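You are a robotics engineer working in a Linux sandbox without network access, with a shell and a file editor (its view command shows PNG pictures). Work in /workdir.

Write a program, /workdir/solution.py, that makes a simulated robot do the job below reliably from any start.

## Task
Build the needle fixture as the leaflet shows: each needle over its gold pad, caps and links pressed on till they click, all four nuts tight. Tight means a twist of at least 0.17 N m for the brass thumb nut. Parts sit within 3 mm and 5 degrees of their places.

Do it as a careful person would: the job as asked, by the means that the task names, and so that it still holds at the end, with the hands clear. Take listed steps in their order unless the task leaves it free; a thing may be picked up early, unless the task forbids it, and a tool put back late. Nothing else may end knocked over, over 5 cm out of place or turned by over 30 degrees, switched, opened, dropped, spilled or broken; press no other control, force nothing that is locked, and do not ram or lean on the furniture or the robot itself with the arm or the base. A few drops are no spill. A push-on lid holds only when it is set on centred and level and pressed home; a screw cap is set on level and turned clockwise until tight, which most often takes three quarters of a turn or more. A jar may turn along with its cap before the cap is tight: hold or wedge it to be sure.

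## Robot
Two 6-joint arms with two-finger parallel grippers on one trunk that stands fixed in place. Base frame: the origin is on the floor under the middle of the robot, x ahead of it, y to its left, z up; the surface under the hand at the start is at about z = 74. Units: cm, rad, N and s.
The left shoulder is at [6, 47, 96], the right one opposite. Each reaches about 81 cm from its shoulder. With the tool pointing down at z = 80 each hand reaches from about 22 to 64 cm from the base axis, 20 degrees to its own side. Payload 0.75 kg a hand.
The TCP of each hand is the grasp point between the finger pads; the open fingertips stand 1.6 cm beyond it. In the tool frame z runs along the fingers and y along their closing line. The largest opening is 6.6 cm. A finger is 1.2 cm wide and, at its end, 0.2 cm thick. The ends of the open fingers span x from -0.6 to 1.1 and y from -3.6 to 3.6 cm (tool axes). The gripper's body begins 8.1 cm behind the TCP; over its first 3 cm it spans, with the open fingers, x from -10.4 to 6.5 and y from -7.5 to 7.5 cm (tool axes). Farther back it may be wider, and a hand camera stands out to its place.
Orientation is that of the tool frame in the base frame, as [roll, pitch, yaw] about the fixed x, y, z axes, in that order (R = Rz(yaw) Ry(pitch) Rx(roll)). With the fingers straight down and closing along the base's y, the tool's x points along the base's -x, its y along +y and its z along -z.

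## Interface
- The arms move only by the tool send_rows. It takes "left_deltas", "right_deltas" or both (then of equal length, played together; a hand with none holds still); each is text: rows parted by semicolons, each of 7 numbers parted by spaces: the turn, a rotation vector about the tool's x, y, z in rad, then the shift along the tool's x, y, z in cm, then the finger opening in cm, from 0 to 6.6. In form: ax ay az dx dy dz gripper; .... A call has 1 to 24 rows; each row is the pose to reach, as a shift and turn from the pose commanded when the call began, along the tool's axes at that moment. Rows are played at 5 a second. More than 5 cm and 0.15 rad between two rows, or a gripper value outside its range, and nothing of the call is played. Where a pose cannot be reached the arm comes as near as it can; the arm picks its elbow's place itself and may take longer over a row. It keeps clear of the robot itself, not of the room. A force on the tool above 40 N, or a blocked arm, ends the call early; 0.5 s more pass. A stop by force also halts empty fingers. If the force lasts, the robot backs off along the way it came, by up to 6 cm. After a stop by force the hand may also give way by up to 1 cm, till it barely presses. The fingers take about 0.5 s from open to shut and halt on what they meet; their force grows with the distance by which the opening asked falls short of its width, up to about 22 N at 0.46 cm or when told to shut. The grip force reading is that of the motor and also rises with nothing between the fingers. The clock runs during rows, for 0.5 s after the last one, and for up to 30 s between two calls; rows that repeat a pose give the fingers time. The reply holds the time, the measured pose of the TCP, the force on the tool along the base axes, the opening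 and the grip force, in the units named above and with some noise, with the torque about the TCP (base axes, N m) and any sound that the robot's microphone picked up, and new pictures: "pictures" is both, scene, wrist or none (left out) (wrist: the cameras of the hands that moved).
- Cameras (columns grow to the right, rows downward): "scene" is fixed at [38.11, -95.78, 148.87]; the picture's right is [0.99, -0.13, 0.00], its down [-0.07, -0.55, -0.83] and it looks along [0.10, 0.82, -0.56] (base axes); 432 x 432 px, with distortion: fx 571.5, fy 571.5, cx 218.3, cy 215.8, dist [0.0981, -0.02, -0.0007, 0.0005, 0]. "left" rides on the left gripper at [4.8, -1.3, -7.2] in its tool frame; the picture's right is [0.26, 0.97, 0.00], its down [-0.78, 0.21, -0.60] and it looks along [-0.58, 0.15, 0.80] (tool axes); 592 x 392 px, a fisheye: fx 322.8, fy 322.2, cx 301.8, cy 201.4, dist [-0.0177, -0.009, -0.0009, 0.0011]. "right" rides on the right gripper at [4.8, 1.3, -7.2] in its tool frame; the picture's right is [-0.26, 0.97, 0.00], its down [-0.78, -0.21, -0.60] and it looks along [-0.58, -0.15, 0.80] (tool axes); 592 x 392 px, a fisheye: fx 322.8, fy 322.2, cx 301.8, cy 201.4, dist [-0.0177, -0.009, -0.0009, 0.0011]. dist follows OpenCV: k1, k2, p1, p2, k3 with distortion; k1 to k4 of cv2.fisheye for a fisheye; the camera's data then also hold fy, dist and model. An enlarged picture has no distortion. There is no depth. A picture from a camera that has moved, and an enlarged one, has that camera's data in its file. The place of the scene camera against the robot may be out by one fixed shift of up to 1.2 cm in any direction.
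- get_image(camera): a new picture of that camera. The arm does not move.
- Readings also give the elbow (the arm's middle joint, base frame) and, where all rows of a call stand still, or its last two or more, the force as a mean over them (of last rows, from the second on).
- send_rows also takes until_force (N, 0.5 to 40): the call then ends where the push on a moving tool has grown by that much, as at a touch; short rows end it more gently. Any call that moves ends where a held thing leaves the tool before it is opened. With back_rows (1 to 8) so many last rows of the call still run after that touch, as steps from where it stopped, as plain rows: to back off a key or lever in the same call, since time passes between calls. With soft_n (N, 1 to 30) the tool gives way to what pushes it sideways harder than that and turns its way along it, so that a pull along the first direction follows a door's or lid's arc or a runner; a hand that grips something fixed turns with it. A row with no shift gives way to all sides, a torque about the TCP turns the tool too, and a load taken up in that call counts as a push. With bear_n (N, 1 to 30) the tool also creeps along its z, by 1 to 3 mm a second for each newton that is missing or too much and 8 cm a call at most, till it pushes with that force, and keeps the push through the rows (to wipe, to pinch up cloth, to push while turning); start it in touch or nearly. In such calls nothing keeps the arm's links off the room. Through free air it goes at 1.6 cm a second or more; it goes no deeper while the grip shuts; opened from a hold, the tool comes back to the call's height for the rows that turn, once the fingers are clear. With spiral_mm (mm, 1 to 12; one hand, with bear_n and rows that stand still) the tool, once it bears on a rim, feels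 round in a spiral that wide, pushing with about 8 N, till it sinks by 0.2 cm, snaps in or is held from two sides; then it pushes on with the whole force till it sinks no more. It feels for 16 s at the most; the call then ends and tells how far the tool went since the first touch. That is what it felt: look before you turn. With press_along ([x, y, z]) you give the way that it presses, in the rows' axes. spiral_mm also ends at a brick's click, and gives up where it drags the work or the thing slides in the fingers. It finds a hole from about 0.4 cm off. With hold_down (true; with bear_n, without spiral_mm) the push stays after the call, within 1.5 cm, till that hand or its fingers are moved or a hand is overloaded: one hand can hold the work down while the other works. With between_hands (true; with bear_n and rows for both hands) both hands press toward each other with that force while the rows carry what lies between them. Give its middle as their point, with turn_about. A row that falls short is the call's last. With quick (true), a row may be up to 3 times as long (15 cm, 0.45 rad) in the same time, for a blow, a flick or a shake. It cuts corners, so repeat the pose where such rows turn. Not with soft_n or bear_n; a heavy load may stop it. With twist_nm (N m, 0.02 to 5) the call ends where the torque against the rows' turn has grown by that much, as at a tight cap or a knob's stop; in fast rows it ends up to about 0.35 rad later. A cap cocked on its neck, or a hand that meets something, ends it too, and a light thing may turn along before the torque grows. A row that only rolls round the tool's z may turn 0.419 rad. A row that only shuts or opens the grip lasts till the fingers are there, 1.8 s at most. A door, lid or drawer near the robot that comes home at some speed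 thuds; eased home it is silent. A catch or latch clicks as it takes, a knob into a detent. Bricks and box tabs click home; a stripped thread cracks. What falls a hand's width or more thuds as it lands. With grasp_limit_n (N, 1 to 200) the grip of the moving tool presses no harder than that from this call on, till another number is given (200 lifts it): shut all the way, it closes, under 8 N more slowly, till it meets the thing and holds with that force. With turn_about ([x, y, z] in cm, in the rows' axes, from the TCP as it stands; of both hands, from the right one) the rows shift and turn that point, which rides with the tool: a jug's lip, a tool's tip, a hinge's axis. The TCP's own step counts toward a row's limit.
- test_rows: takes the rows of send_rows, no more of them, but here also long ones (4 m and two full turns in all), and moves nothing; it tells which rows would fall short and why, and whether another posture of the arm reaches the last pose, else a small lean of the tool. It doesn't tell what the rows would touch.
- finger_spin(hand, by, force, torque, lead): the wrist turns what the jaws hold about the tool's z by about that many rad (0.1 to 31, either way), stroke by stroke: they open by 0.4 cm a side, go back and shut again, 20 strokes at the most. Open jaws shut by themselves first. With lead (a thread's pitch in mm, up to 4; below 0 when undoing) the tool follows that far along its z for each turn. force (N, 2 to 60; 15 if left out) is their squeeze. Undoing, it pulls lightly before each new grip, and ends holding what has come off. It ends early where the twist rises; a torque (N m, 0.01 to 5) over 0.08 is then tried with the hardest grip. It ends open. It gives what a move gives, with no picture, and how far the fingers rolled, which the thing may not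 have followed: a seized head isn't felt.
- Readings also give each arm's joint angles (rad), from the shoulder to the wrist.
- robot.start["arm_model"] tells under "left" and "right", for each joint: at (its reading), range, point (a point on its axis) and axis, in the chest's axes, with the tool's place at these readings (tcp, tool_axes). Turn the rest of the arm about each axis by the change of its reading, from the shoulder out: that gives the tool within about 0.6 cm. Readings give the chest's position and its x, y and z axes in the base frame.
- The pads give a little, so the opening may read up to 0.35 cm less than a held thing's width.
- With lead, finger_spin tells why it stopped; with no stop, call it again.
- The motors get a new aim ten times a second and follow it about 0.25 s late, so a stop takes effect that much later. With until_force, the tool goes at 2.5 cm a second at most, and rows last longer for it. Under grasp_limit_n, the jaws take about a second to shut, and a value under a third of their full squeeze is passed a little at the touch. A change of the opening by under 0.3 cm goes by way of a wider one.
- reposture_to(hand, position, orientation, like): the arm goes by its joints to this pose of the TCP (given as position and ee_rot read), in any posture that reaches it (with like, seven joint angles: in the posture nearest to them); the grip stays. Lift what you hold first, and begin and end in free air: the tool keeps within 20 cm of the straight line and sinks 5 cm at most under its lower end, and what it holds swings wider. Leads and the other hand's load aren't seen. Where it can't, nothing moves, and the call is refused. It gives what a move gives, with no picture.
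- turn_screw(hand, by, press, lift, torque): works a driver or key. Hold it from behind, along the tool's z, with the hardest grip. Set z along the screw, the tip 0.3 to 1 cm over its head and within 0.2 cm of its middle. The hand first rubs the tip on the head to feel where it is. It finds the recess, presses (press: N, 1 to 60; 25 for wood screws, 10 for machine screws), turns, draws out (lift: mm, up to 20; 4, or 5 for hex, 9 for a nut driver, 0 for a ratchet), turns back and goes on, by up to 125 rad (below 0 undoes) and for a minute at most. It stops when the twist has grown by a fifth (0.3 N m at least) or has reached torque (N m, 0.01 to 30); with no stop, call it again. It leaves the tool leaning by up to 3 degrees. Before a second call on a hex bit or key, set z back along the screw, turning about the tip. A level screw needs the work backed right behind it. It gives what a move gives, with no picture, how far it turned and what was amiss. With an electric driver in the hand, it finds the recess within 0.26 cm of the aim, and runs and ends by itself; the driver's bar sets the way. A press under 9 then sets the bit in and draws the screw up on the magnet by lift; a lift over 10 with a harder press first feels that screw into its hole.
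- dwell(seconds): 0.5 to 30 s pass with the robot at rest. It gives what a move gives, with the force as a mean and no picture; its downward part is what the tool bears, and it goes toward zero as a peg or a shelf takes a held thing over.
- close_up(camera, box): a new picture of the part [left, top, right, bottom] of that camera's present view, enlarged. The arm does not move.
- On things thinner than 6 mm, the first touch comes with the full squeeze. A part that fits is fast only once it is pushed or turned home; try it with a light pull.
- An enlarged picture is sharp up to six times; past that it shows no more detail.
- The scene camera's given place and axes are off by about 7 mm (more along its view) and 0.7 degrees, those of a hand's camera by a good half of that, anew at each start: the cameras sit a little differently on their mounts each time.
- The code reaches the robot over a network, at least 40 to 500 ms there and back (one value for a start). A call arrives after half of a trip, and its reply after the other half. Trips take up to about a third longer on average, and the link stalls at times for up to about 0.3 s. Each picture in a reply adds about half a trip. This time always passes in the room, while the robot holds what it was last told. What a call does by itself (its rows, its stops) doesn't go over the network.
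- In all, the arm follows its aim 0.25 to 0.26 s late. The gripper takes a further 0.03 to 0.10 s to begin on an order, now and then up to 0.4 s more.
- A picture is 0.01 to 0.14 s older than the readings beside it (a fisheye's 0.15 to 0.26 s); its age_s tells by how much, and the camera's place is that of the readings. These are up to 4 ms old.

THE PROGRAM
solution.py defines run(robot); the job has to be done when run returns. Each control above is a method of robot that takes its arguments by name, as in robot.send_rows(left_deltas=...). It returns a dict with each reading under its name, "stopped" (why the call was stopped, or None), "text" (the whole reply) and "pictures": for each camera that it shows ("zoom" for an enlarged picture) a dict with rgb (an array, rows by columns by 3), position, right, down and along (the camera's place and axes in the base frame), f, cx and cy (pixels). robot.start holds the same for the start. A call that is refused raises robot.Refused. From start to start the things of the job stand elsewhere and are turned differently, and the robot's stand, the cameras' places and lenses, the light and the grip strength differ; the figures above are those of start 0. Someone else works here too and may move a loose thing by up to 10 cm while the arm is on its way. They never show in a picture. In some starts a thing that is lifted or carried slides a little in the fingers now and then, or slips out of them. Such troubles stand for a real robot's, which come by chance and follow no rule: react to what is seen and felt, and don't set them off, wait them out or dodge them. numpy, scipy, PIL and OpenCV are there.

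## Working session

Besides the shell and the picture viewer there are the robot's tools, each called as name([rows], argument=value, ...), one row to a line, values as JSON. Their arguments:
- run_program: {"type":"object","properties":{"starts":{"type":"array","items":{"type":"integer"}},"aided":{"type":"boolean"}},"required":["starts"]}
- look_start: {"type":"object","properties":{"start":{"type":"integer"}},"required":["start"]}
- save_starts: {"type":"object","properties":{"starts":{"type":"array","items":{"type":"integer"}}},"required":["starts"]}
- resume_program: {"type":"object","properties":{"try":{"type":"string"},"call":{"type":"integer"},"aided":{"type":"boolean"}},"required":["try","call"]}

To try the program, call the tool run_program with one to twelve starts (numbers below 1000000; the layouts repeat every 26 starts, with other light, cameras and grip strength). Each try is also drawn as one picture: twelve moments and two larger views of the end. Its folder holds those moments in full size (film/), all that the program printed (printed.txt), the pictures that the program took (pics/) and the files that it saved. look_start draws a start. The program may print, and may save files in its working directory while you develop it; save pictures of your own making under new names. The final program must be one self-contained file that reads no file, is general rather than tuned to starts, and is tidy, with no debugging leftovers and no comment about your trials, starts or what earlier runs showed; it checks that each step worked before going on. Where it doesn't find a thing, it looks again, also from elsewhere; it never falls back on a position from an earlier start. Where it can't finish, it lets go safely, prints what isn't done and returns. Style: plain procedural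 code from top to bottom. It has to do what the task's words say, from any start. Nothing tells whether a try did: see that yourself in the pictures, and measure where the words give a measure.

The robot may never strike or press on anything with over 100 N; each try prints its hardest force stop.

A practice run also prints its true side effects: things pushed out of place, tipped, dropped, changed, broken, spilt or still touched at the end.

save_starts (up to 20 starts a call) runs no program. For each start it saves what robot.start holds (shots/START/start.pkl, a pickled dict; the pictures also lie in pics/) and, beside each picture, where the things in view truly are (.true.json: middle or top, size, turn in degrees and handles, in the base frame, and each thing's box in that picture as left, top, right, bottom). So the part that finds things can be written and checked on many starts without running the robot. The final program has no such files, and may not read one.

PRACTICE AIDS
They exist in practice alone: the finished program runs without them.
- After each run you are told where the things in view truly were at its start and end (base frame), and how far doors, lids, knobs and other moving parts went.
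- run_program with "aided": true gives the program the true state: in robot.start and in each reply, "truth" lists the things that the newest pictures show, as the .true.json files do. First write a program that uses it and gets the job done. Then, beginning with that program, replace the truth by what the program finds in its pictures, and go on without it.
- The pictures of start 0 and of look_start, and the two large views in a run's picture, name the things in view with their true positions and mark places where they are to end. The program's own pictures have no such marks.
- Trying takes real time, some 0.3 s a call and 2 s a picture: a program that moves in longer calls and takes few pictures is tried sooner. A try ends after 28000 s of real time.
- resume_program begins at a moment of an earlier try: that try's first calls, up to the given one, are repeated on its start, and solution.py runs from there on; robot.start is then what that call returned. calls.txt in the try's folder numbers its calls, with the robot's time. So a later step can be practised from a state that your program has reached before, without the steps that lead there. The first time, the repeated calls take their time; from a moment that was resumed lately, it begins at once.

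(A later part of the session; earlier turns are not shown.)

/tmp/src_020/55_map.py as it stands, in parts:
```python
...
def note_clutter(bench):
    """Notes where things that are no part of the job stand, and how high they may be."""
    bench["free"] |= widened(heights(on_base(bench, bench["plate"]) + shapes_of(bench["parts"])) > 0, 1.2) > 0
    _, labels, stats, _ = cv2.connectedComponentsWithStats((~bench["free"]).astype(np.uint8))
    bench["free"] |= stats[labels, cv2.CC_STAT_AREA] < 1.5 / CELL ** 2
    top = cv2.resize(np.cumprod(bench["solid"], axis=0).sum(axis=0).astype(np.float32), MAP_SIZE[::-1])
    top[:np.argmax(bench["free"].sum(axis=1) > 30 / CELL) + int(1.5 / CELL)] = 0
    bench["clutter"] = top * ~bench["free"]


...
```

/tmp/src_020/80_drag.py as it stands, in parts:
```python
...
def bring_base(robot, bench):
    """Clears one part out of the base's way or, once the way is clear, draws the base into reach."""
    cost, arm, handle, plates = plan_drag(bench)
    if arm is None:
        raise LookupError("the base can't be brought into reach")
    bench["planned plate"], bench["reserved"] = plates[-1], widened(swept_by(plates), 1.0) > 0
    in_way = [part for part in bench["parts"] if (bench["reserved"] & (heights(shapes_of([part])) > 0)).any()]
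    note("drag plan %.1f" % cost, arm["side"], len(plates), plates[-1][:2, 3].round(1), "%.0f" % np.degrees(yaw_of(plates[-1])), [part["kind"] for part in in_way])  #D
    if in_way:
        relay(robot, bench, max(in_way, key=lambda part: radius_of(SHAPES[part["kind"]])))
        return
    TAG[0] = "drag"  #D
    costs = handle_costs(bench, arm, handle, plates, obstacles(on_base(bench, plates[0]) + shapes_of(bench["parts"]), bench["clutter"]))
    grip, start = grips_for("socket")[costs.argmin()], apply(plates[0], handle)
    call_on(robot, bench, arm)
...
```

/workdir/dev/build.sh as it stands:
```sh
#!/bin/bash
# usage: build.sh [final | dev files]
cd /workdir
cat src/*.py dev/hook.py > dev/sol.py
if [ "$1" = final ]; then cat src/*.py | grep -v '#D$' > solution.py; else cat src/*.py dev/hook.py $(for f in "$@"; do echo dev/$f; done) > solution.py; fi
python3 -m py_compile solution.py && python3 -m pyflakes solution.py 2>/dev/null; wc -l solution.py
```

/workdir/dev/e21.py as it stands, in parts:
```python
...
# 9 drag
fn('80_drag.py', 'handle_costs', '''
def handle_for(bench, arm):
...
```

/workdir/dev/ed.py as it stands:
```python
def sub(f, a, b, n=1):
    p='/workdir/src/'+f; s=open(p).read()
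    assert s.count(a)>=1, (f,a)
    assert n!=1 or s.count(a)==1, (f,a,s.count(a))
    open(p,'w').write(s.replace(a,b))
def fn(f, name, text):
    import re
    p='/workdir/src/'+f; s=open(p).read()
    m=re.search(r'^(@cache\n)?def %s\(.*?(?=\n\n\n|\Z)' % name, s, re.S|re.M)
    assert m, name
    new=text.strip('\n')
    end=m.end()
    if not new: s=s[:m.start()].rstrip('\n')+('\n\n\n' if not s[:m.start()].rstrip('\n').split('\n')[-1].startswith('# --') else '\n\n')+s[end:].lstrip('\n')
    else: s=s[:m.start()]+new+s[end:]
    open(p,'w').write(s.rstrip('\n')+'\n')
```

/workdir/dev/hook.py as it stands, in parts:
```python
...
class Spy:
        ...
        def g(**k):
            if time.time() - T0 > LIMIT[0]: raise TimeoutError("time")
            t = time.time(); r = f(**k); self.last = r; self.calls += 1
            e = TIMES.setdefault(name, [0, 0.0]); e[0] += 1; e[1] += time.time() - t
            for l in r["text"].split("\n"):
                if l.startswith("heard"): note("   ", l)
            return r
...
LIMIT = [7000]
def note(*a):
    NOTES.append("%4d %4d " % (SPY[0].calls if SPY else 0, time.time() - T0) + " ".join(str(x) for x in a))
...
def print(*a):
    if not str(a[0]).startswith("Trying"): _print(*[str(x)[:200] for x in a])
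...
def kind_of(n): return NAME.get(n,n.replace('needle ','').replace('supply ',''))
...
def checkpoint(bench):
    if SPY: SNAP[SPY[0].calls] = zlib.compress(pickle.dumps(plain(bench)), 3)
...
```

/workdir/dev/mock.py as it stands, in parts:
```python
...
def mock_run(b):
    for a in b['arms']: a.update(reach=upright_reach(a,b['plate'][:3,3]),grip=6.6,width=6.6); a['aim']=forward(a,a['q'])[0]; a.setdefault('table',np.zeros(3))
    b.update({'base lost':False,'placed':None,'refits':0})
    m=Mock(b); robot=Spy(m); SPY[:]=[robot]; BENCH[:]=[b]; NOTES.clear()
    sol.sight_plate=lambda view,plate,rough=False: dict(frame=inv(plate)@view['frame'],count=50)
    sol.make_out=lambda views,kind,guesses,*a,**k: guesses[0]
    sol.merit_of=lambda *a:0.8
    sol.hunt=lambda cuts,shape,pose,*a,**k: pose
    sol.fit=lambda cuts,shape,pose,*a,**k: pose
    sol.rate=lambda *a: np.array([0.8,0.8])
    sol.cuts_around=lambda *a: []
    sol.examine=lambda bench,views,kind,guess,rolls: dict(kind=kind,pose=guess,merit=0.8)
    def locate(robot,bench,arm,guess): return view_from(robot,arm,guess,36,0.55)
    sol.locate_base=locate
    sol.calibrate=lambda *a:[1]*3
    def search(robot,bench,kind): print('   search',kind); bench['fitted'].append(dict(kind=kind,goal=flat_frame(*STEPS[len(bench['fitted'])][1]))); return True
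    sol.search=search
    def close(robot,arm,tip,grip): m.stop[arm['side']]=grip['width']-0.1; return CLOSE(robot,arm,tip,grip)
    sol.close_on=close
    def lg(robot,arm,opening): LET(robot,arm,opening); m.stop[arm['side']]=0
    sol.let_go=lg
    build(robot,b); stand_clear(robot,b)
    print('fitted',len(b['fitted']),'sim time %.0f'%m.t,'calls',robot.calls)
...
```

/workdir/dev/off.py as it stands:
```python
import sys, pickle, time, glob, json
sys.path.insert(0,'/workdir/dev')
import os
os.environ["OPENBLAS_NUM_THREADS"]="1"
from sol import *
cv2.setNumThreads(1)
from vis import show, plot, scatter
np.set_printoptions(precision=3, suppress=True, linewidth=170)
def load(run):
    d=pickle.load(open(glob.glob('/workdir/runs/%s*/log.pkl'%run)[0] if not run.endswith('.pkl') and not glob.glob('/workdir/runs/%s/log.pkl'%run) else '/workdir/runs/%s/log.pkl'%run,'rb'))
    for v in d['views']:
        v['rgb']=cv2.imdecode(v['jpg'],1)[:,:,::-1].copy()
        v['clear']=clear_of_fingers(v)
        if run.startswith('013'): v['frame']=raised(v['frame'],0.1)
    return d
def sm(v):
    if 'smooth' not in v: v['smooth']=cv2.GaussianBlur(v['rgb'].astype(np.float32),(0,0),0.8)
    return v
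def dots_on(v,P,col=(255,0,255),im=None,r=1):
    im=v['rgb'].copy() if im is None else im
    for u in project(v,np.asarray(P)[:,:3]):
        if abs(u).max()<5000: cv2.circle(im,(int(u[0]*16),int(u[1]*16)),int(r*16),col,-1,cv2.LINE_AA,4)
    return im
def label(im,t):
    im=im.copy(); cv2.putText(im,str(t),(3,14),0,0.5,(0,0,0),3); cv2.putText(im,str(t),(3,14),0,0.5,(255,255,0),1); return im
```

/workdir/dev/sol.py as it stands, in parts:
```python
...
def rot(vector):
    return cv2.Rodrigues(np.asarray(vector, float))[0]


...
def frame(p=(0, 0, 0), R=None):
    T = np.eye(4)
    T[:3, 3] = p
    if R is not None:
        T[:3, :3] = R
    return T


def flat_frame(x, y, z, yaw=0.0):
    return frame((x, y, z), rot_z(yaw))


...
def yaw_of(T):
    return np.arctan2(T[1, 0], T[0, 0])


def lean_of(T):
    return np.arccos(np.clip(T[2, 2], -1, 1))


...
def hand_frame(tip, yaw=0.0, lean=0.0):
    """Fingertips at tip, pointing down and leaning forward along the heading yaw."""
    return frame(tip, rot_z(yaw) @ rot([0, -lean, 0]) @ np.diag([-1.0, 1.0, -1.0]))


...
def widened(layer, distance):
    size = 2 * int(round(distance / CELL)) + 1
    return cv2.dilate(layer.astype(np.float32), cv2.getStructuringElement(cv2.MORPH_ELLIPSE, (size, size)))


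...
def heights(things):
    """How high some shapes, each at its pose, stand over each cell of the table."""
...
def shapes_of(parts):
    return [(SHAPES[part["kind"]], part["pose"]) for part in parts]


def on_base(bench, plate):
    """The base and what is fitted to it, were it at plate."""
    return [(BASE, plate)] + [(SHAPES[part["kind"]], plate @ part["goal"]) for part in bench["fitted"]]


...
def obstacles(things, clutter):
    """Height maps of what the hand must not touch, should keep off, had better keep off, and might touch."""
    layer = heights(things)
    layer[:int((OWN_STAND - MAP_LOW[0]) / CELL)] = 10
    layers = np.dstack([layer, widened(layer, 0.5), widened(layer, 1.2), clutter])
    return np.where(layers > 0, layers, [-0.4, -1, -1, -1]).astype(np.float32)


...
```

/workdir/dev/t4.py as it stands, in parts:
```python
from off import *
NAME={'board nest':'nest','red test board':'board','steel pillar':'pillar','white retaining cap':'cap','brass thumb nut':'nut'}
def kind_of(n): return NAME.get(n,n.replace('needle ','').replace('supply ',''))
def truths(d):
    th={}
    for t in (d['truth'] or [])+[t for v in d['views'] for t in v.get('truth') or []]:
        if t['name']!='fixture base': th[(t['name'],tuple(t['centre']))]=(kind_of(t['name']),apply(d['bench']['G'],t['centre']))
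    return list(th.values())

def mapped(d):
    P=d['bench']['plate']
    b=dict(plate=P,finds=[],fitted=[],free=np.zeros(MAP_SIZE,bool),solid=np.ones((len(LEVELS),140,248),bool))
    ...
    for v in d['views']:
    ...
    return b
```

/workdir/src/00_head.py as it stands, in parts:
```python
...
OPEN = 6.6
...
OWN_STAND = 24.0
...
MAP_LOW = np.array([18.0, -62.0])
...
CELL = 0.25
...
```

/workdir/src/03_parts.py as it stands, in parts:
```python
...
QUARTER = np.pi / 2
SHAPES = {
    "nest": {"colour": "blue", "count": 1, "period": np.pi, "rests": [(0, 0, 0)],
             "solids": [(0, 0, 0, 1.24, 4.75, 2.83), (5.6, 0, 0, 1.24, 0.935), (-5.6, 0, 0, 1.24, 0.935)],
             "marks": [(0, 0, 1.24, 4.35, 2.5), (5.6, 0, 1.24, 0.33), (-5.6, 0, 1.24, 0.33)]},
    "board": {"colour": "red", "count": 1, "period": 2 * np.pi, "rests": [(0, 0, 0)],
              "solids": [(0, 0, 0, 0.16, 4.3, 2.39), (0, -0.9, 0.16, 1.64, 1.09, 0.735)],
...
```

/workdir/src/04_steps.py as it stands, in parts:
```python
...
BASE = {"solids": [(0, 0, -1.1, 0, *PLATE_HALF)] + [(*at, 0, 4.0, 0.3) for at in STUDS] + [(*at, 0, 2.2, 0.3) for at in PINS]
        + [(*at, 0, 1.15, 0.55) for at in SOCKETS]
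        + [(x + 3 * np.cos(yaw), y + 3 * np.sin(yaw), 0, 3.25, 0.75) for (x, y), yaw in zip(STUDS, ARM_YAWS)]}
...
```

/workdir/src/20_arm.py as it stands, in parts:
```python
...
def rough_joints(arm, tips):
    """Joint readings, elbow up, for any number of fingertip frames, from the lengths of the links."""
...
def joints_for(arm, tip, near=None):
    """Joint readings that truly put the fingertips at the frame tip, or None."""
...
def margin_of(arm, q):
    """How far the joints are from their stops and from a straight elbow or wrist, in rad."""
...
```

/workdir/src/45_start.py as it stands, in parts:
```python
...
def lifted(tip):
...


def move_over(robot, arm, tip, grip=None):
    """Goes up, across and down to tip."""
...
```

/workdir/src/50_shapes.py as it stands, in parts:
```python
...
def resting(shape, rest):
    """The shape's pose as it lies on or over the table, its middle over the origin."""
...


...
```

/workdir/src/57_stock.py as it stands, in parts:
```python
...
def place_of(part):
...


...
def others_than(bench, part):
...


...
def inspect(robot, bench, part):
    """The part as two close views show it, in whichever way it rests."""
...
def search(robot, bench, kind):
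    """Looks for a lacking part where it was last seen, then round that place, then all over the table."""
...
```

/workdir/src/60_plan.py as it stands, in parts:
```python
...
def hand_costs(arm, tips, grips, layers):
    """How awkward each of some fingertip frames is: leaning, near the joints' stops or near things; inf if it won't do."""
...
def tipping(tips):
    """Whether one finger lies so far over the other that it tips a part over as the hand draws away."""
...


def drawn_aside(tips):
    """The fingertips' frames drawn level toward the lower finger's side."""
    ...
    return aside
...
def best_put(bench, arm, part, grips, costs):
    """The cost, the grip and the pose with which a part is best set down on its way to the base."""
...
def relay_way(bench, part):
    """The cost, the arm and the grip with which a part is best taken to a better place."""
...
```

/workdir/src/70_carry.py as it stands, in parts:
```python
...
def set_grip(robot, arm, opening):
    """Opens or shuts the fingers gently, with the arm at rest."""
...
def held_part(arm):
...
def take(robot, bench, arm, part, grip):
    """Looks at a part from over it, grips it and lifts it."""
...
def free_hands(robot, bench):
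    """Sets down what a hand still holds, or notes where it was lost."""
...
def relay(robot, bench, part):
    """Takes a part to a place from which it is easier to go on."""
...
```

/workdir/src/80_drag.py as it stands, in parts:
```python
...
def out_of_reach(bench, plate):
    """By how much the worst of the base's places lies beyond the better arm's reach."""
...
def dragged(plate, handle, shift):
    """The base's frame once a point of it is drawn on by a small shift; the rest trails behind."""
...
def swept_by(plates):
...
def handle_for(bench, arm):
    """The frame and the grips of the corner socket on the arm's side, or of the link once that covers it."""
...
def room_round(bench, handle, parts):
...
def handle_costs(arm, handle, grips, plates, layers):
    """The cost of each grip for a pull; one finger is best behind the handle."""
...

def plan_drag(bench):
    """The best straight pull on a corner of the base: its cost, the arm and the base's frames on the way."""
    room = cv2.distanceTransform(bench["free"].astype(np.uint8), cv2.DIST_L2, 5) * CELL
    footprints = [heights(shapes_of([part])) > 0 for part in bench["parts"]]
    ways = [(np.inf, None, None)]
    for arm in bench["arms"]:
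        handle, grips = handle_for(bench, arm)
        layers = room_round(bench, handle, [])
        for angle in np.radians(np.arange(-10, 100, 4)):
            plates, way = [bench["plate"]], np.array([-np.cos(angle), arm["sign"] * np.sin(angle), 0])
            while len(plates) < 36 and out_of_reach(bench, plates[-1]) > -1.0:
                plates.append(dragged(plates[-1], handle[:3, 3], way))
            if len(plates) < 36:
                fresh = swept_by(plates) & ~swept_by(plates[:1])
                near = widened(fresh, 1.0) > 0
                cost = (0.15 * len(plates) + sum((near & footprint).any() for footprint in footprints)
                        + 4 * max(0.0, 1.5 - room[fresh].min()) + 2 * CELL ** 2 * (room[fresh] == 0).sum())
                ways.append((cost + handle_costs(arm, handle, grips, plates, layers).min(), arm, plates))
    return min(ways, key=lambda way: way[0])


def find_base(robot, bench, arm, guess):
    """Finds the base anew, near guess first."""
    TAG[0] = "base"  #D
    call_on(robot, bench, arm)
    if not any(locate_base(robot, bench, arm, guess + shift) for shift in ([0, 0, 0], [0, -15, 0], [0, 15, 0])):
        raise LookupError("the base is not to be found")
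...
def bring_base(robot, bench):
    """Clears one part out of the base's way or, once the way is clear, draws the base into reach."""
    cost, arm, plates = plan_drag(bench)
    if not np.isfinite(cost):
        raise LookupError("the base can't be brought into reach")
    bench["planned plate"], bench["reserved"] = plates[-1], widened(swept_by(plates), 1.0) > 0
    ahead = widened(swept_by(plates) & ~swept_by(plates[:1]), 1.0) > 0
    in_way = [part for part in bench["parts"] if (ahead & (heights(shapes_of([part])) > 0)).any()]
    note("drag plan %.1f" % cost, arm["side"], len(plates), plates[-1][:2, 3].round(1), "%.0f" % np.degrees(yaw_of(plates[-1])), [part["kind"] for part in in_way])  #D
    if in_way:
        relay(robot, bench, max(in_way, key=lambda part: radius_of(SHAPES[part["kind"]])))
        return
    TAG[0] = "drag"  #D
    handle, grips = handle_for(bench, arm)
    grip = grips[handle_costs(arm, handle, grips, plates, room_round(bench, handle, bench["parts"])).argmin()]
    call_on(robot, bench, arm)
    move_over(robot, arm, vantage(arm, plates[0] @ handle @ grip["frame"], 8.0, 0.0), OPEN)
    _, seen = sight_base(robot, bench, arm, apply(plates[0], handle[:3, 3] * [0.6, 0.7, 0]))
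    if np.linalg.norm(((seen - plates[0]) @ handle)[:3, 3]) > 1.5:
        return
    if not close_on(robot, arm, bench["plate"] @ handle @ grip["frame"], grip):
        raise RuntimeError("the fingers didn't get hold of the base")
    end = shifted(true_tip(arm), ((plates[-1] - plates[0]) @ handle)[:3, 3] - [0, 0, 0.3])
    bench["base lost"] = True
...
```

```bash
cd /workdir/dev; cat > v1.py <<'EOF'
from off import *
import zlib
d=pickle.load(open('/workdir/runs/020_start1/log.pkl','rb'))
b=pickle.loads(zlib.decompress(d['snap'][238]))
print(b['plate'][:3,3],np.degrees(yaw_of(b['plate'])))
room = cv2.distanceTransform(b["free"].astype(np.uint8), cv2.DIST_L2, 5) * CELL
for arm in b['arms']:
    handle,grips=handle_for(b,arm); layers=room_round(b,handle,[])
    for angle in np.radians(np.arange(-10,100,8)):
        plates, way = [b["plate"]], np.array([-np.cos(angle), arm["sign"] * np.sin(angle), 0])
        while len(plates) < 36 and out_of_reach(b, plates[-1]) > -1.0: plates.append(dragged(plates[-1], handle[:3, 3], way))
        fresh = swept_by(plates) & ~swept_by(plates[:1])
        print(arm['side'],round(np.degrees(angle)),len(plates),plates[-1][:2,3].round(1),round(np.degrees(yaw_of(plates[-1]))),'room %.1f nonfree %.1f'%(room[fresh].min(),CELL**2*(room[fresh]==0).sum()),'h %.1f'%handle_costs(arm,handle,grips,plates,layers).min())
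c,arm,plates=plan_drag(b)
im=np.dstack([b['free']*200]*3).astype(np.uint8); im[swept_by(plates)]//=np.array([1,2,2],np.uint8); im[heights(on_base(b,b['plate'])+shapes_of(b['parts']))>0]=(0,0,255); im[...,1]=np.maximum(im[...,1],(b['clutter']*16).astype(np.uint8))
cv2.imwrite('/workdir/pics/m.png',cv2.resize(im[::-1,::-1,::-1],None,fx=1.6,fy=1.6,interpolation=0))
EOF
python3 v1.py
```

```text
[56.346  7.303 75.1  ] -0.995732954891167
right -10 24 [37.9  4.4] -46 room 0.0 nonfree 22.6 h 3.4
right -2 25 [36.4  2. ] -41 room 0.0 nonfree 36.5 h 3.7
right 6 26 [35.3 -0.6] -37 room 0.0 nonfree 50.1 h 4.1
right 14 30 [31.8 -4.4] -33 room 0.0 nonfree 111.1 h 4.5
right 22 29 [33.5 -6.7] -26 room 0.0 nonfree 79.2 h inf
right 30 28 [35.4 -8.7] -20 room 0.0 nonfree 40.8 h inf
right 38 27 [ 37.5 -10.2] -13 room 0.0 nonfree 9.2 h inf
right 46 27 [ 39.1 -12.1] -7 room 0.0 nonfree 1.9 h inf
right 54 27 [ 41.  -13.7] -1 room 0.0 nonfree 14.4 h inf
right 62 27 [ 43.1 -15. ] 5 room 0.0 nonfree 17.6 h inf
right 70 28 [ 45.  -16.9] 12 room 0.0 nonfree 22.9 h 7.1
right 78 29 [ 47.3 -18.5] 18 room 0.0 nonfree 29.9 h 6.4
right 86 31 [ 49.8 -20.7] 25 room 0.0 nonfree 47.7 h 5.8
right 94 36 [ 52.8 -25.5] 34 room 0.0 nonfree 105.3 h 5.2
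left -10 23 [39.2 10.3] 44 room 0.0 nonfree 26.8 h 2.9
left -2 19 [42.4 11.8] 34 room 0.0 nonfree 20.9 h 3.2
left 6 18 [43.  13.2] 29 room 0.0 nonfree 34.3 h 3.1
left 14 17 [43.9 14.4] 23 room 0.0 nonfree 49.4 h 2.9
left 22 17 [44.2 15.9] 19 room 0.0 nonfree 69.4 h 2.7
left 30 16 [45.4 16.6] 14 room 0.0 nonfree 79.1 h 2.7
left 38 16 [46.  17.7] 9 room 0.0 nonfree 91.3 h 2.7
left 46 16 [46.8 18.7] 5 room 0.0 nonfree 98.9 h 2.8
left 54 16 [47.7 19.5] 0 room 0.0 nonfree 98.4 h 3.1
left 62 16 [48.7 20.2] -5 room 0.0 nonfree 105.4 h 3.4
left 70 16 [49.9 20.6] -9 room 0.0 nonfree 114.9 h 3.7
left 78 17 [50.8 21.8] -14 room 0.0 nonfree 124.4 h 3.5
left 86 18 [52.  22.8] -20 room 0.0 nonfree 124.5 h 3.4
left 94 19 [53.5 23.6] -25 room 0.0 nonfree 119.8 h 3.4
```

View /workdir/pics/m.png

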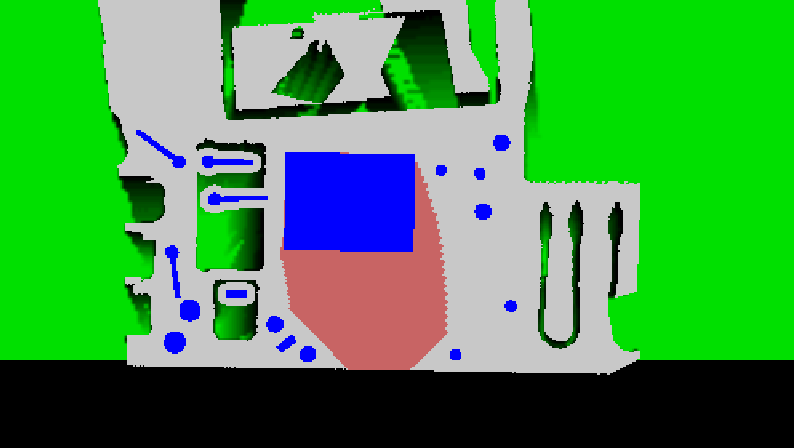

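```bash
cd /workdir/dev; cat > e22.py <<'EOF'
from ed import *
fn('80_drag.py', 'handle_costs', '''
def pull_costs(arm, handle, grips, plates, layers):
    """For each grip its cost, least with a finger behind the handle, and through how many of the frames it can pull."""
    tips = np.tile(plates[0] @ handle @ grips["frame"], (len(plates), 1, 1, 1))
    shifts = ((np.array(plates) - plates[0]) @ handle)[:, :3, 3]
    tips[..., :3, 3] += shifts[:, None]
    counts = np.cumprod(margin_of(arm, rough_joints(arm, tips)) > 0.03, axis=0).sum(axis=0)
    across = 1 - np.abs(tips[0, :, :3, 1] @ shifts[1])
    costs = hand_costs(arm, tips[0], grips, layers) + grips["cost"] + 5 * across + 2 * (counts < len(plates))
    return np.where(counts >= min(6, len(plates)), costs, np.inf), counts
''')
sub('80_drag.py','''cost + handle_costs(arm, handle, grips, plates, layers).min()''','''cost + pull_costs(arm, handle, grips, plates, layers)[0].min()''')
sub('80_drag.py','''    ahead = widened(swept_by(plates) & ~swept_by(plates[:1]), 1.0) > 0
    in_way = [part for part in bench["parts"] if (ahead & ''','''    in_way = [part for part in bench["parts"] if (bench["reserved"] & ''')
sub('80_drag.py','''    grip = grips[handle_costs(arm, handle, grips, plates, room_round(bench, handle, bench["parts"])).argmin()]
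''','''    costs, counts = pull_costs(arm, handle, grips, plates, room_round(bench, handle, bench["parts"]))
    if not np.isfinite(costs.min()):
        corner = (plates[0] @ handle)[:3, 3]
        relay(robot, bench, min(bench["parts"], key=lambda part: np.linalg.norm(place_of(part) - corner)))
        return
    grip, plates = grips[costs.argmin()], plates[:counts[costs.argmin()]]
    note("  pull", len(plates), "cost %.1f" % costs.min(), "lean %.0f" % np.degrees(np.pi - lean_of(grip["frame"])), "along %.2f" % abs((plates[0] @ handle @ grip["frame"])[:3, 1] @ ((plates[1] - plates[0]) @ handle)[:3, 3]))  #D
''')
EOF
python3 e22.py; ./build.sh; cat > v1.py <<'EOF'
from off import *
import zlib
for s in (1,0,5,13,3,12,4,9):
    d=pickle.load(open('/workdir/runs/020_start%d/log.pkl'%s,'rb'))
    call=int([l for l in open('/workdir/runs/020_start%d/notes.txt'%s) if 'drag plan' in l][0].split()[0])
    b=pickle.loads(zlib.decompress(d['snap'][call])); del d
    t=time.time(); c,arm,plates=plan_drag(b); t=time.time()-t
    handle,grips=handle_for(b,arm); costs,counts=pull_costs(arm,handle,grips,plates,room_round(b,handle,[])); g=grips[costs.argmin()]
    room = cv2.distanceTransform(b["free"].astype(np.uint8), cv2.DIST_L2, 5) * CELL; fresh = swept_by(plates) & ~swept_by(plates[:1])
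    print(s,'cost %.1f t %.1f'%(c,t),arm['side'],len(plates),counts[costs.argmin()],plates[-1][:2,3].round(1),round(np.degrees(yaw_of(plates[-1]))),'room %.1f nonfree %.1f'%(room[fresh].min(),CELL**2*(room[fresh]==0).sum()),"lean %.0f" % np.degrees(np.pi - lean_of(g["frame"])), "along %.2f" % abs((plates[0] @ handle @ g["frame"])[:3, 1] @ ((plates[1] - plates[0]) @ handle)[:3, 3]))
EOF
python3 v1.py
```

```text
2432 solution.py
1 cost 28.3 t 2.5 right 27 23 [ 38.3 -11.2] -10 room 0.0 nonfree 1.3 lean 17 along 0.29
0 cost 11.8 t 2.9 right 20 20 [ 44.  -16.6] -6 room 3.0 nonfree 0.0 lean 0 along 0.96
5 cost 11.1 t 2.8 right 20 20 [ 40.5 -12.9] -19 room 1.5 nonfree 0.0 lean 0 along 0.89
13 cost 22.1 t 3.0 left 20 20 [40.6 12.1] 35 room 0.0 nonfree 3.7 lean 0 along 0.98
3 cost 9.2 t 2.9 right 17 17 [ 43.  -16.3] -20 room 2.8 nonfree 0.0 lean 0 along 0.99
12 cost 7.9 t 2.8 right 14 14 [ 46.3 -19.5] -13 room 3.2 nonfree 0.0 lean 0 along 0.97
4 cost 9.6 t 3.1 right 20 20 [ 40.1 -12.8] -13 room 2.5 nonfree 0.0 lean 0 along 1.00
9 cost 23.1 t 3.0 right 27 27 [ 37.3 -10.6] -7 room 0.0 nonfree 1.2 lean 26 along 0.70
```

```bash
cd /workdir/dev; cat > v2.py <<'EOF'
from off import *
import zlib
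ims=[]
for s in (1,13,9):
    d=pickle.load(open('/workdir/runs/020_start%d/log.pkl'%s,'rb'))
    call=int([l for l in open('/workdir/runs/020_start%d/notes.txt'%s) if 'drag plan' in l][0].split()[0])
    b=pickle.loads(zlib.decompress(d['snap'][call])); del d
    c,arm,plates=plan_drag(b)
    im=np.dstack([b['free']*200]*3).astype(np.uint8); im[...,1]=np.maximum(im[...,1],(b['clutter']*16).astype(np.uint8)); sw=swept_by(plates); im[sw]//=np.array([1,2,2],np.uint8); im[sw&~b['free']]=(255,255,0); im[heights(on_base(b,b['plate'])+shapes_of(b['parts']))>0]=(0,0,255)
    ims.append(im[20:200,80:420][::-1,::-1,::-1])
cv2.imwrite('/workdir/pics/m.png',cv2.resize(np.hstack(ims),None,fx=1.3,fy=1.3,interpolation=0))
EOF
python3 v2.py
```

```text
(no output)
```

View /workdir/pics/m.png

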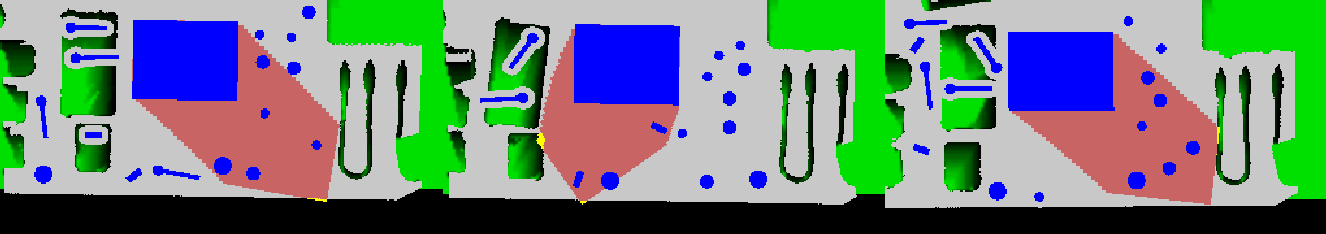

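```bash
cd /workdir/dev; cat > e23.py <<'EOF'
from ed import *
sub('55_map.py','''    top[:np.argmax(bench["free"].sum(axis=1) > 30 / CELL) + int(1.5 / CELL)] = 0
''','''    bench["front edge"] = np.argmax(bench["free"].sum(axis=1) > 30 / CELL) + int(1.5 / CELL)
    top[:bench["front edge"]] = 0
''')
fn('80_drag.py', 'plan_drag', '''
def plan_drag(bench):
    """The best straight pull on a corner of the base: its cost, the arm and the base's frames on the way."""
    passable = bench["free"].astype(np.uint8)
    passable[int((OWN_STAND - MAP_LOW[0]) / CELL):bench["front edge"]] = 1
    room = cv2.distanceTransform(passable, cv2.DIST_L2, 5) * CELL
    footprints = [heights(shapes_of([part])) > 0 for part in bench["parts"]]
    ways = [(np.inf, None, None)]
    for arm in bench["arms"]:
        handle, grips = handle_for(bench, arm)
        layers = room_round(bench, handle, [])
        for angle in np.radians(np.arange(-10, 100, 4)):
            plates, way = [bench["plate"]], np.array([-np.cos(angle), arm["sign"] * np.sin(angle), 0])
            while len(plates) < 36 and out_of_reach(bench, plates[-1]) > -1.2:
                plates.append(dragged(plates[-1], handle[:3, 3], way))
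            effort = pull_costs(arm, handle, grips, plates, layers)[0].min()
            while out_of_reach(bench, plates[-1]) < -0.3:
                fresh = swept_by(plates) & ~swept_by(plates[:1])
                near = widened(fresh, 1.0) > 0
                cost = (effort + 0.15 * len(plates) + 4 * max(0.0, 1.2 + out_of_reach(bench, plates[-1]))
                        + sum((near & footprint).any() for footprint in footprints)
                        + 5 * max(0.0, 1.5 - room[fresh].min()) + 3 * CELL ** 2 * (room[fresh] == 0).sum())
                ways.append((cost, arm, plates))
                plates = plates[:-1]
    return min(ways, key=lambda way: way[0])
''')
EOF
python3 e23.py; ./build.sh; sed -i 's/; del d/; del d; b["front edge"]=np.argmax(b["free"].sum(axis=1) > 30 \/ CELL) + int(1.5 \/ CELL)/' v1.py v2.py; sed -i "s/print(s,'cost/print(s,'edge %.1f out %.1f'%(b['front edge']*CELL+18,out_of_reach(b,plates[-1])),'cost/" v1.py; python3 v1.py; python3 v2.py
```

```text
2438 solution.py
1 edge 31.8 out -1.6 cost 12.0 t 3.5 right 24 24 [37.9  4.4] -46 room 0.0 nonfree 22.6 lean 17 along 0.93
0 edge 31.8 out -1.6 cost 11.2 t 3.3 right 24 24 [37.4 -8.7] -38 room 0.0 nonfree 25.9 lean 0 along 1.00
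5 edge 30.5 out -1.2 cost 9.9 t 3.5 right 22 22 [38.  -9.1] -33 room 0.0 nonfree 8.3 lean 0 along 0.99
13 edge 30.8 out -1.4 cost 15.0 t 3.4 left 24 24 [37.4 10.5] 45 room 0.0 nonfree 20.2 lean 0 along 1.00
3 edge 30.5 out -1.7 cost 9.2 t 3.4 right 17 17 [ 43.  -16.3] -20 room 2.8 nonfree 0.0 lean 0 along 0.99
12 edge 31.2 out -1.6 cost 7.9 t 3.3 right 15 15 [ 45.2 -18.9] -18 room 3.0 nonfree 0.0 lean 0 along 0.99
4 edge 29.2 out -1.5 cost 9.6 t 3.4 right 20 20 [ 40.1 -12.8] -13 room 2.5 nonfree 0.0 lean 0 along 1.00
9 edge 29.8 out -0.7 cost 13.3 t 3.4 right 23 23 [37.   5.9] -44 room 0.0 nonfree 12.2 lean 26 along 0.98
```

View /workdir/pics/m.png

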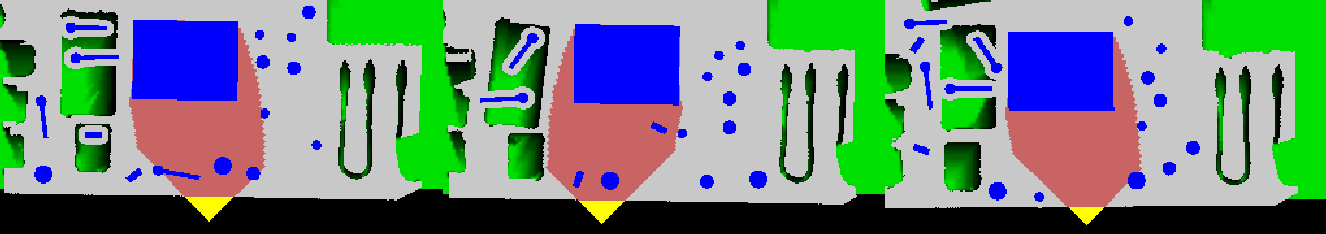

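```bash
cd /workdir/dev; cat > e24.py <<'EOF'
from ed import *
sub('80_drag.py','''    passable[int((OWN_STAND - MAP_LOW[0]) / CELL):bench["front edge"]] = 1
''','''    passable[max(0, bench["front edge"] - int(3.0 / CELL)):bench["front edge"]] = 1
''')
sub('80_drag.py','''                cost = (effort + 0.15 * len(plates) + 4 * max(0.0, 1.2 + out_of_reach(bench, plates[-1]))
                        + sum((near & footprint).any() for footprint in footprints)
''','''                turn = abs(yaw_of(inv(bench["first plate"]) @ plates[-1]))
                cost = (effort + 0.15 * len(plates) + 4 * max(0.0, 1.2 + out_of_reach(bench, plates[-1]))
                        + 40 * max(0.0, turn - 0.35) + sum((near & footprint).any() for footprint in footprints)
''')
EOF
python3 e24.py; ./build.sh; python3 v1.py; python3 v2.py
```

```text
2439 solution.py
1 edge 31.8 out -0.6 cost 25.6 t 3.6 right 26 23 [ 39.  -10.5] -10 room 0.2 nonfree 0.0 lean 17 along 0.29
0 edge 31.8 out -1.3 cost 11.8 t 3.6 right 20 20 [ 44.  -16.6] -6 room 3.0 nonfree 0.0 lean 0 along 0.96
5 edge 30.5 out -1.4 cost 11.1 t 3.4 right 20 20 [ 40.5 -12.9] -19 room 1.5 nonfree 0.0 lean 0 along 0.89
13 edge 30.8 out -0.5 cost 34.4 t 3.4 left 19 19 [41.5 12. ] 34 room 0.0 nonfree 1.6 lean 0 along 0.98
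3 edge 30.5 out -1.7 cost 9.2 t 3.4 right 17 17 [ 43.  -16.3] -20 room 2.8 nonfree 0.0 lean 0 along 0.99
12 edge 31.2 out -1.6 cost 7.9 t 3.2 right 15 15 [ 45.2 -18.9] -18 room 3.0 nonfree 0.0 lean 0 along 0.99
4 edge 29.2 out -1.5 cost 9.6 t 3.3 right 20 20 [ 40.1 -12.8] -13 room 2.5 nonfree 0.0 lean 0 along 1.00
9 edge 29.8 out -0.7 cost 17.7 t 3.3 right 26 26 [37.1 -9. ] -10 room 0.0 nonfree 0.8 lean 26 along 0.75
```

View /workdir/pics/m.png

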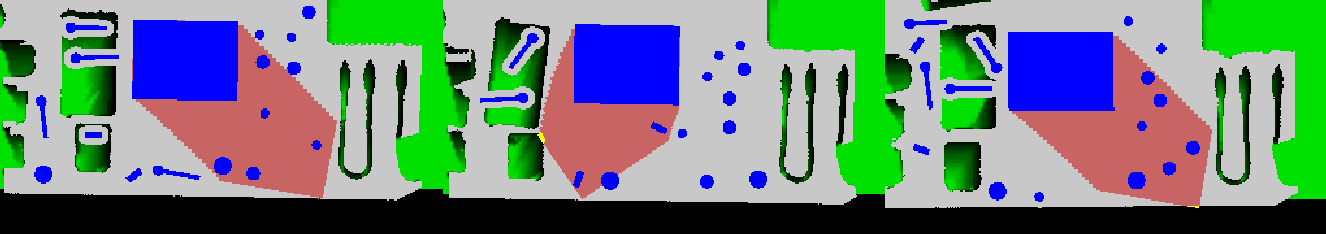

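```bash
cd /workdir/dev; cat > v3.py <<'EOF'
from off import *
import zlib
s=13
d=pickle.load(open('/workdir/runs/020_start%d/log.pkl'%s,'rb'))
call=int([l for l in open('/workdir/runs/020_start%d/notes.txt'%s) if 'drag plan' in l][0].split()[0])
b=pickle.loads(zlib.decompress(d['snap'][call])); b["front edge"]=np.argmax(b["free"].sum(axis=1) > 30 / CELL) + int(1.5 / CELL)
print(b['plate'][:3,3],np.degrees(yaw_of(b['plate'])),[a['reach'] for a in b['arms']])
passable = b["free"].astype(np.uint8); passable[max(0, b["front edge"] - int(3.0 / CELL)):b["front edge"]] = 1
room = cv2.distanceTransform(passable, cv2.DIST_L2, 5) * CELL
for arm in b['arms']:
    handle,grips=handle_for(b,arm); layers=room_round(b,handle,[])
    for angle in np.radians(np.arange(26,66,4) if arm['sign']<0 else np.arange(-2,30,4)):
        plates, way = [b["plate"]], np.array([-np.cos(angle), arm["sign"] * np.sin(angle), 0])
        while len(plates) < 36 and out_of_reach(b, plates[-1]) > -0.3: plates.append(dragged(plates[-1], handle[:3, 3], way))
        fresh = swept_by(plates) & ~swept_by(plates[:1])
        print(arm['side'],round(np.degrees(angle)),len(plates),plates[-1][:2,3].round(1),round(np.degrees(yaw_of(plates[-1]))),'room %.1f nonfree %.1f'%(room[fresh].min(),CELL**2*(room[fresh]==0).sum()),'h %.1f'%pull_costs(arm,handle,grips,plates,layers)[0].min())
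EOF
python3 v3.py
```

```text
[55.533  7.47  75.1  ] -1.0175107661595202 [np.float64(58.800000000000196), np.float64(58.60000000000019)]
right 26 27 [34.9 -6.8] -22 room 0.0 nonfree 17.9 h inf
right 30 26 [36.2 -7.4] -19 room 0.0 nonfree 5.2 h inf
right 34 26 [36.8 -8.4] -16 room 0.0 nonfree 2.0 h inf
right 38 26 [37.5 -9.4] -13 room 0.5 nonfree 0.0 h inf
right 42 26 [ 38.2 -10.3] -10 room 1.0 nonfree 0.0 h inf
right 46 26 [ 39.  -11.2] -7 room 0.5 nonfree 0.0 h inf
right 50 26 [ 39.9 -12. ] -4 room 0.0 nonfree 0.6 h inf
right 54 26 [ 40.8 -12.7] -1 room 0.0 nonfree 8.9 h inf
right 58 26 [ 41.8 -13.4] 2 room 0.0 nonfree 14.3 h inf
right 62 26 [ 42.8 -14. ] 5 room 0.0 nonfree 16.3 h inf
left -2 19 [41.5 12. ] 34 room 0.0 nonfree 1.6 h 2.7
left 2 19 [41.4 12.8] 32 room 0.0 nonfree 4.0 h 2.7
left 6 18 [42.2 13.4] 29 room 0.0 nonfree 7.5 h 2.7
left 10 18 [42.2 14.2] 26 room 0.0 nonfree 15.4 h 2.6
left 14 17 [43.1 14.6] 23 room 0.0 nonfree 18.2 h 2.6
left 18 17 [43.2 15.3] 21 room 0.0 nonfree 26.2 h 2.6
left 22 17 [43.3 16. ] 19 room 0.0 nonfree 35.6 h 2.6
left 26 16 [44.4 16.2] 16 room 0.0 nonfree 35.6 h 2.6
```

```bash
cd /workdir/dev; cat > e25.py <<'EOF'
from ed import *
fn('80_drag.py','room_round','''
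def room_round(bench, handle, parts):
    """The obstacles round a handle, without the handle itself."""
    base = {"solids": [solid for solid in BASE["solids"] if solid[:2] != tuple(handle[:2, 3])]}
    fitted = on_base(dict(bench, fitted=[part for part in bench["fitted"] if part["goal"] is not handle]), bench["plate"])[1:]
    return obstacles([(base, bench["plate"])] + fitted + shapes_of(parts), bench["clutter"])
''')
EOF
python3 e25.py; ./build.sh; python3 v1.py
```

```text
2441 solution.py
1 edge 31.8 out -0.6 cost 19.5 t 3.5 right 26 26 [ 39.  -10.5] -10 room 0.2 nonfree 0.0 lean 26 along 0.73
0 edge 31.8 out -1.3 cost 11.2 t 3.4 right 20 20 [ 44.  -16.6] -6 room 3.0 nonfree 0.0 lean 0 along 0.69
5 edge 30.5 out -1.4 cost 8.9 t 3.3 right 20 20 [ 40.5 -12.9] -19 room 1.5 nonfree 0.0 lean 17 along 0.98
13 edge 30.8 out -1.2 cost 16.9 t 3.4 right 26 26 [ 38.2 -10.3] -10 room 0.2 nonfree 0.0 lean 26 along 0.88
3 edge 30.5 out -1.7 cost 7.2 t 3.2 right 17 17 [ 43.  -16.3] -20 room 2.8 nonfree 0.0 lean 0 along 0.99
12 edge 31.2 out -1.6 cost 5.9 t 2.8 right 15 15 [ 45.2 -18.9] -18 room 3.0 nonfree 0.0 lean 0 along 0.99
4 edge 29.2 out -1.5 cost 7.9 t 2.9 right 20 20 [ 40.1 -12.8] -13 room 2.5 nonfree 0.0 lean 0 along 0.95
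9 edge 29.8 out -0.7 cost 15.7 t 3.2 right 26 26 [37.1 -9. ] -10 room 0.0 nonfree 0.8 lean 26 along 0.75
```

```bash
cd /workdir/dev; cat > v4.py <<'EOF'
from off import *
import zlib
for s,after,kind in ((13,570,'yellow arm'),(3,700,'black arm')):
    d=pickle.load(open('/workdir/runs/020_start%d/log.pkl'%s,'rb'))
    call=min(c for c in d['snap'] if c!='ready' and c>after)
    b=pickle.loads(zlib.decompress(d['snap'][call])); del d
    part=[p for p in b['parts'] if p['kind']==kind][0]
    print(s,call,place_of(part),'lean %.0f'%np.degrees(lean_of(part['pose'])))
    for rest in (None,(QUARTER,0.07,0),(-QUARTER,0.07,0),(np.pi,0,0)):
        p=dict(part); p.pop('failed',None)
        if rest: p['pose']=flat_frame(*place_of(part)[:2],0,yaw_of(part['pose']))@resting(SHAPES[kind],rest)
        bb=dict(b,parts=[p if q is part else q for q in b['parts']])
        t=time.time(); cost,arm,grip=relay_way(bb,p)
        if grip is None: print('none'); continue
        tip=p['pose']@grip['frame']
        c2,_,pose=best_put(dict(bb,parts=others_than(bb,p)),arm,p,np.array([grip]),np.zeros(1)); tip2=pose@grip['frame']
        print('  ',rest,'cost %.1f t %.1f'%(cost,time.time()-t),arm['side'],'touch',grip['touch'],'w',grip['width'],'pick tilt %.0f'%np.degrees(np.pi-lean_of(tip)),'-> put',pose[:3,3],'lean %.0f'%np.degrees(lean_of(pose)),'hand tilt %.0f'%np.degrees(np.pi-lean_of(tip2)),tipping(tip2),'%.1f'%c2, 'aside ok', margin_of(arm,joints_for(arm,drawn_aside(tip2))).round(2))
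EOF
python3 v4.py; sed -i "s/b.update({'base lost':False,'placed':None,'refits':0})/b.update({'base lost':False,'placed':None,'refits':0,'lost':[]}); b['front edge']=np.argmax(b['free'].sum(axis=1) > 30 \/ CELL) + int(1.5 \/ CELL)/" mock.py; sed -i "s/    sol.merit_of=lambda \*a:0.8/    sol.merit_of=lambda *a:0.8; sol.wrong_way_up=lambda *a:False/" mock.py; ls /tmp/bench_014*; timeout 500 python3 mock.py 5 2>&1 | tail; grep -c . /tmp/notes_5.txt; grep -E "TROUBLE|pull|drag" /tmp/notes_5.txt | cut -c1-120 | head -20
```

```text
13 573 [51.967 -3.977 74.557] lean 89
   None cost 19.5 t 1.0 right touch [0.   0.   0.44] w 0.8900000000000001 pick tilt 5 -> put [49.416 -6.319 74.58 ] lean 40 hand tilt 52 True 15.7 aside ok 0.26
   (1.5707963267948966, 0.07, 0) cost 22.0 t 1.0 right touch [0.   0.   0.44] w 0.8900000000000003 pick tilt 5 -> put [ 59.125 -13.13   74.58 ] lean 40 hand tilt 52 True 16.8 aside ok 0.04
   (-1.5707963267948966, 0.07, 0) cost 20.5 t 0.9 right touch [0.   0.   0.44] w 0.8900000000000001 pick tilt 5 -> put [49.065 -8.182 74.58 ] lean 40 hand tilt 52 True 14.5 aside ok 0.29
   (3.141592653589793, 0, 0) cost 89.0 t 1.9 right touch [0.   0.   0.44] w 1.79 pick tilt 9 -> put [48.328 -5.383 75.261] lean 130 hand tilt 50 True 83.8 aside ok 0.32
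3 726 [40.905  2.845 74.639] lean 89
   None cost 17.5 t 1.6 left touch [0.   0.   0.44] w 0.8900000000000003 pick tilt 4 -> put [41.806  0.43  74.58 ] lean 40 hand tilt 50 True 12.9 aside ok 0.12
   (1.5707963267948966, 0.07, 0) cost 17.4 t 1.4 left touch [0.   0.   0.44] w 0.8900000000000003 pick tilt 4 -> put [42.959 -0.938 74.58 ] lean 40 hand tilt 50 True 13.0 aside ok 0.28
   (-1.5707963267948966, 0.07, 0) cost 18.0 t 1.4 left touch [0.   0.   0.44] w 0.8900000000000001 pick tilt 13 -> put [41.524  0.968 74.58 ] lean 40 hand tilt 50 True 13.6 aside ok 0.27
   (3.141592653589793, 0, 0) cost 88.1 t 2.1 left touch [0.   0.   0.44] w 1.79 pick tilt 9 -> put [37.958 -0.81  75.336] lean 130 hand tilt 51 True 82.7 aside ok 0.19
/tmp/bench_014_start13.pkl
/tmp/bench_014_start17.pkl
/tmp/bench_014_start2.pkl
/tmp/bench_014_start5.pkl
/tmp/bench_014_start7.pkl
/tmp/bench_014_start8.pkl
== 5
fitted 18 sim time 1595 calls 666
cpu 109
482
  41    7 drag plan 8.8 right 20 [ 40.5 -12.9] -19 ['cap', 'cap', 'pillar', 'pillar', 'pillar']
  54   15 drag plan 7.8 right 20 [ 40.5 -12.9] -19 ['cap', 'pillar', 'pillar', 'pillar']
  67   24 drag plan 6.8 right 20 [ 40.5 -12.9] -19 ['pillar', 'pillar', 'pillar']
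  79   31 drag plan 5.8 right 20 [ 40.5 -12.9] -19 ['pillar', 'pillar']
  91   38 drag plan 4.8 right 20 [ 40.5 -12.9] -19 ['pillar']
 104   46 drag plan 3.8 right 20 [ 40.5 -12.9] -19 []
 104   46   pull 20 cost 0.8 lean 9 along 0.98
 113   47   dragged [0.01 0.01 0.01] w 1.00 F [0 0 0] Mz 0.00 
 114   47   dragged [0.01 0.01 0.01] w 1.00 F [0 0 0] Mz 0.00 
```

```bash
cd /workdir/dev; cat > x_drop.py <<'EOF'

LIMIT[0] = 3000
def near_truth(robot, part):
    th = [t for t in robot.last.get("truth") or [] if kind_of(t["name"]) == part["kind"]]
    if not th: return "no truth"
    t = min(th, key=lambda t: np.linalg.norm(np.array(t["centre"]) - place_of(part)))
    return "truth %s tilt %s" % (np.round(t["centre"], 1), t.get("tilt"))
def stand_up(robot, bench, kind, known):
    for i in range(10):
        checkpoint(bench)
        try:
            free_hands(robot, bench)
            if bench["lost"]:
                search(robot, bench, bench["lost"].pop()); continue
            mine = [p for p in bench["parts"] if p["kind"] == kind and not any(p is q for q in known)]
            if not mine:
                note("RESULT", kind, "not found"); return
            part = mine[0]
            note("STATE", kind, place_of(part).round(1), "lean %.0f" % np.degrees(lean_of(part["pose"])), near_truth(robot, part))
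            if lean_of(part["pose"]) < 0.4 or (kind == "pillar" and lean_of(part["pose"]) > 2.7):
                seen = inspect(robot, bench, part)
                note("RESULT", kind, "upright after", i, "merit %.2f lean %.0f" % (seen["merit"], np.degrees(lean_of(seen["pose"]))), near_truth(robot, part)); return
            relay(robot, bench, part)
        except (RuntimeError, robot.Refused) as trouble:
            note("TROUBLE", trouble)
    note("RESULT", kind, "gave up")
def build(robot, bench):
    rng = np.random.default_rng(int(abs(bench["plate"][0, 3] * 1e4)))
    for kind in ("red arm", "yellow arm", "green arm", "black arm"):
        if any(p["kind"] == kind and lean_of(p["pose"]) > 0.8 for p in bench["parts"]):
            note("ALREADY", kind); stand_up(robot, bench, kind, [])
    arms = list(rng.permutation(["red arm", "yellow arm", "green arm", "black arm"]))
    for kind in [arms[0], "pillar", "nut", arms[1], "cap", ["red link", "black link"][rng.integers(2)], arms[2], "board", "nest"]:
        kind = str(kind)
        try:
            free_hands(robot, bench)
            parts = [p for p in bench["parts"] if p["kind"] == kind]
            if not parts: note("RESULT", kind, "absent"); continue
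            part = parts[0]; known = parts[1:]
            cost, arm, grip = relay_way(bench, part)
            if grip is None: note("RESULT", kind, "no grip"); continue
            take(robot, bench, arm, part, grip)
            _, _, pose = best_put(bench, arm, held_part(arm), np.array([grip]), np.zeros(1))
            tip = lifted(pose @ grip["frame"])
            for turn in rng.permutation([[0.7, 0, 0], [-0.7, 0, 0], [0.5, 0.3, 0], [-0.5, -0.3, 0]]):
                T = frame(tip[:3, 3], hand_frame((0, 0, 0), yaw_of(tip) + np.pi)[:3, :3] @ rot(turn * (0.3 if kind in ("board", "nest") else 1)))
                if margin_of(arm, joints_for(arm, T)) > 0.05: tip = T; break
            move_over(robot, arm, tip)
            note("DROP", kind, tip[:3, 3].round(1))
            set_grip(robot, arm, OPEN)
        except (RuntimeError, robot.Refused) as trouble:
            note("TROUBLE", trouble)
        stand_up(robot, bench, kind, known)
EOF
./build.sh x_drop.py
```

```text
2494 solution.py
```

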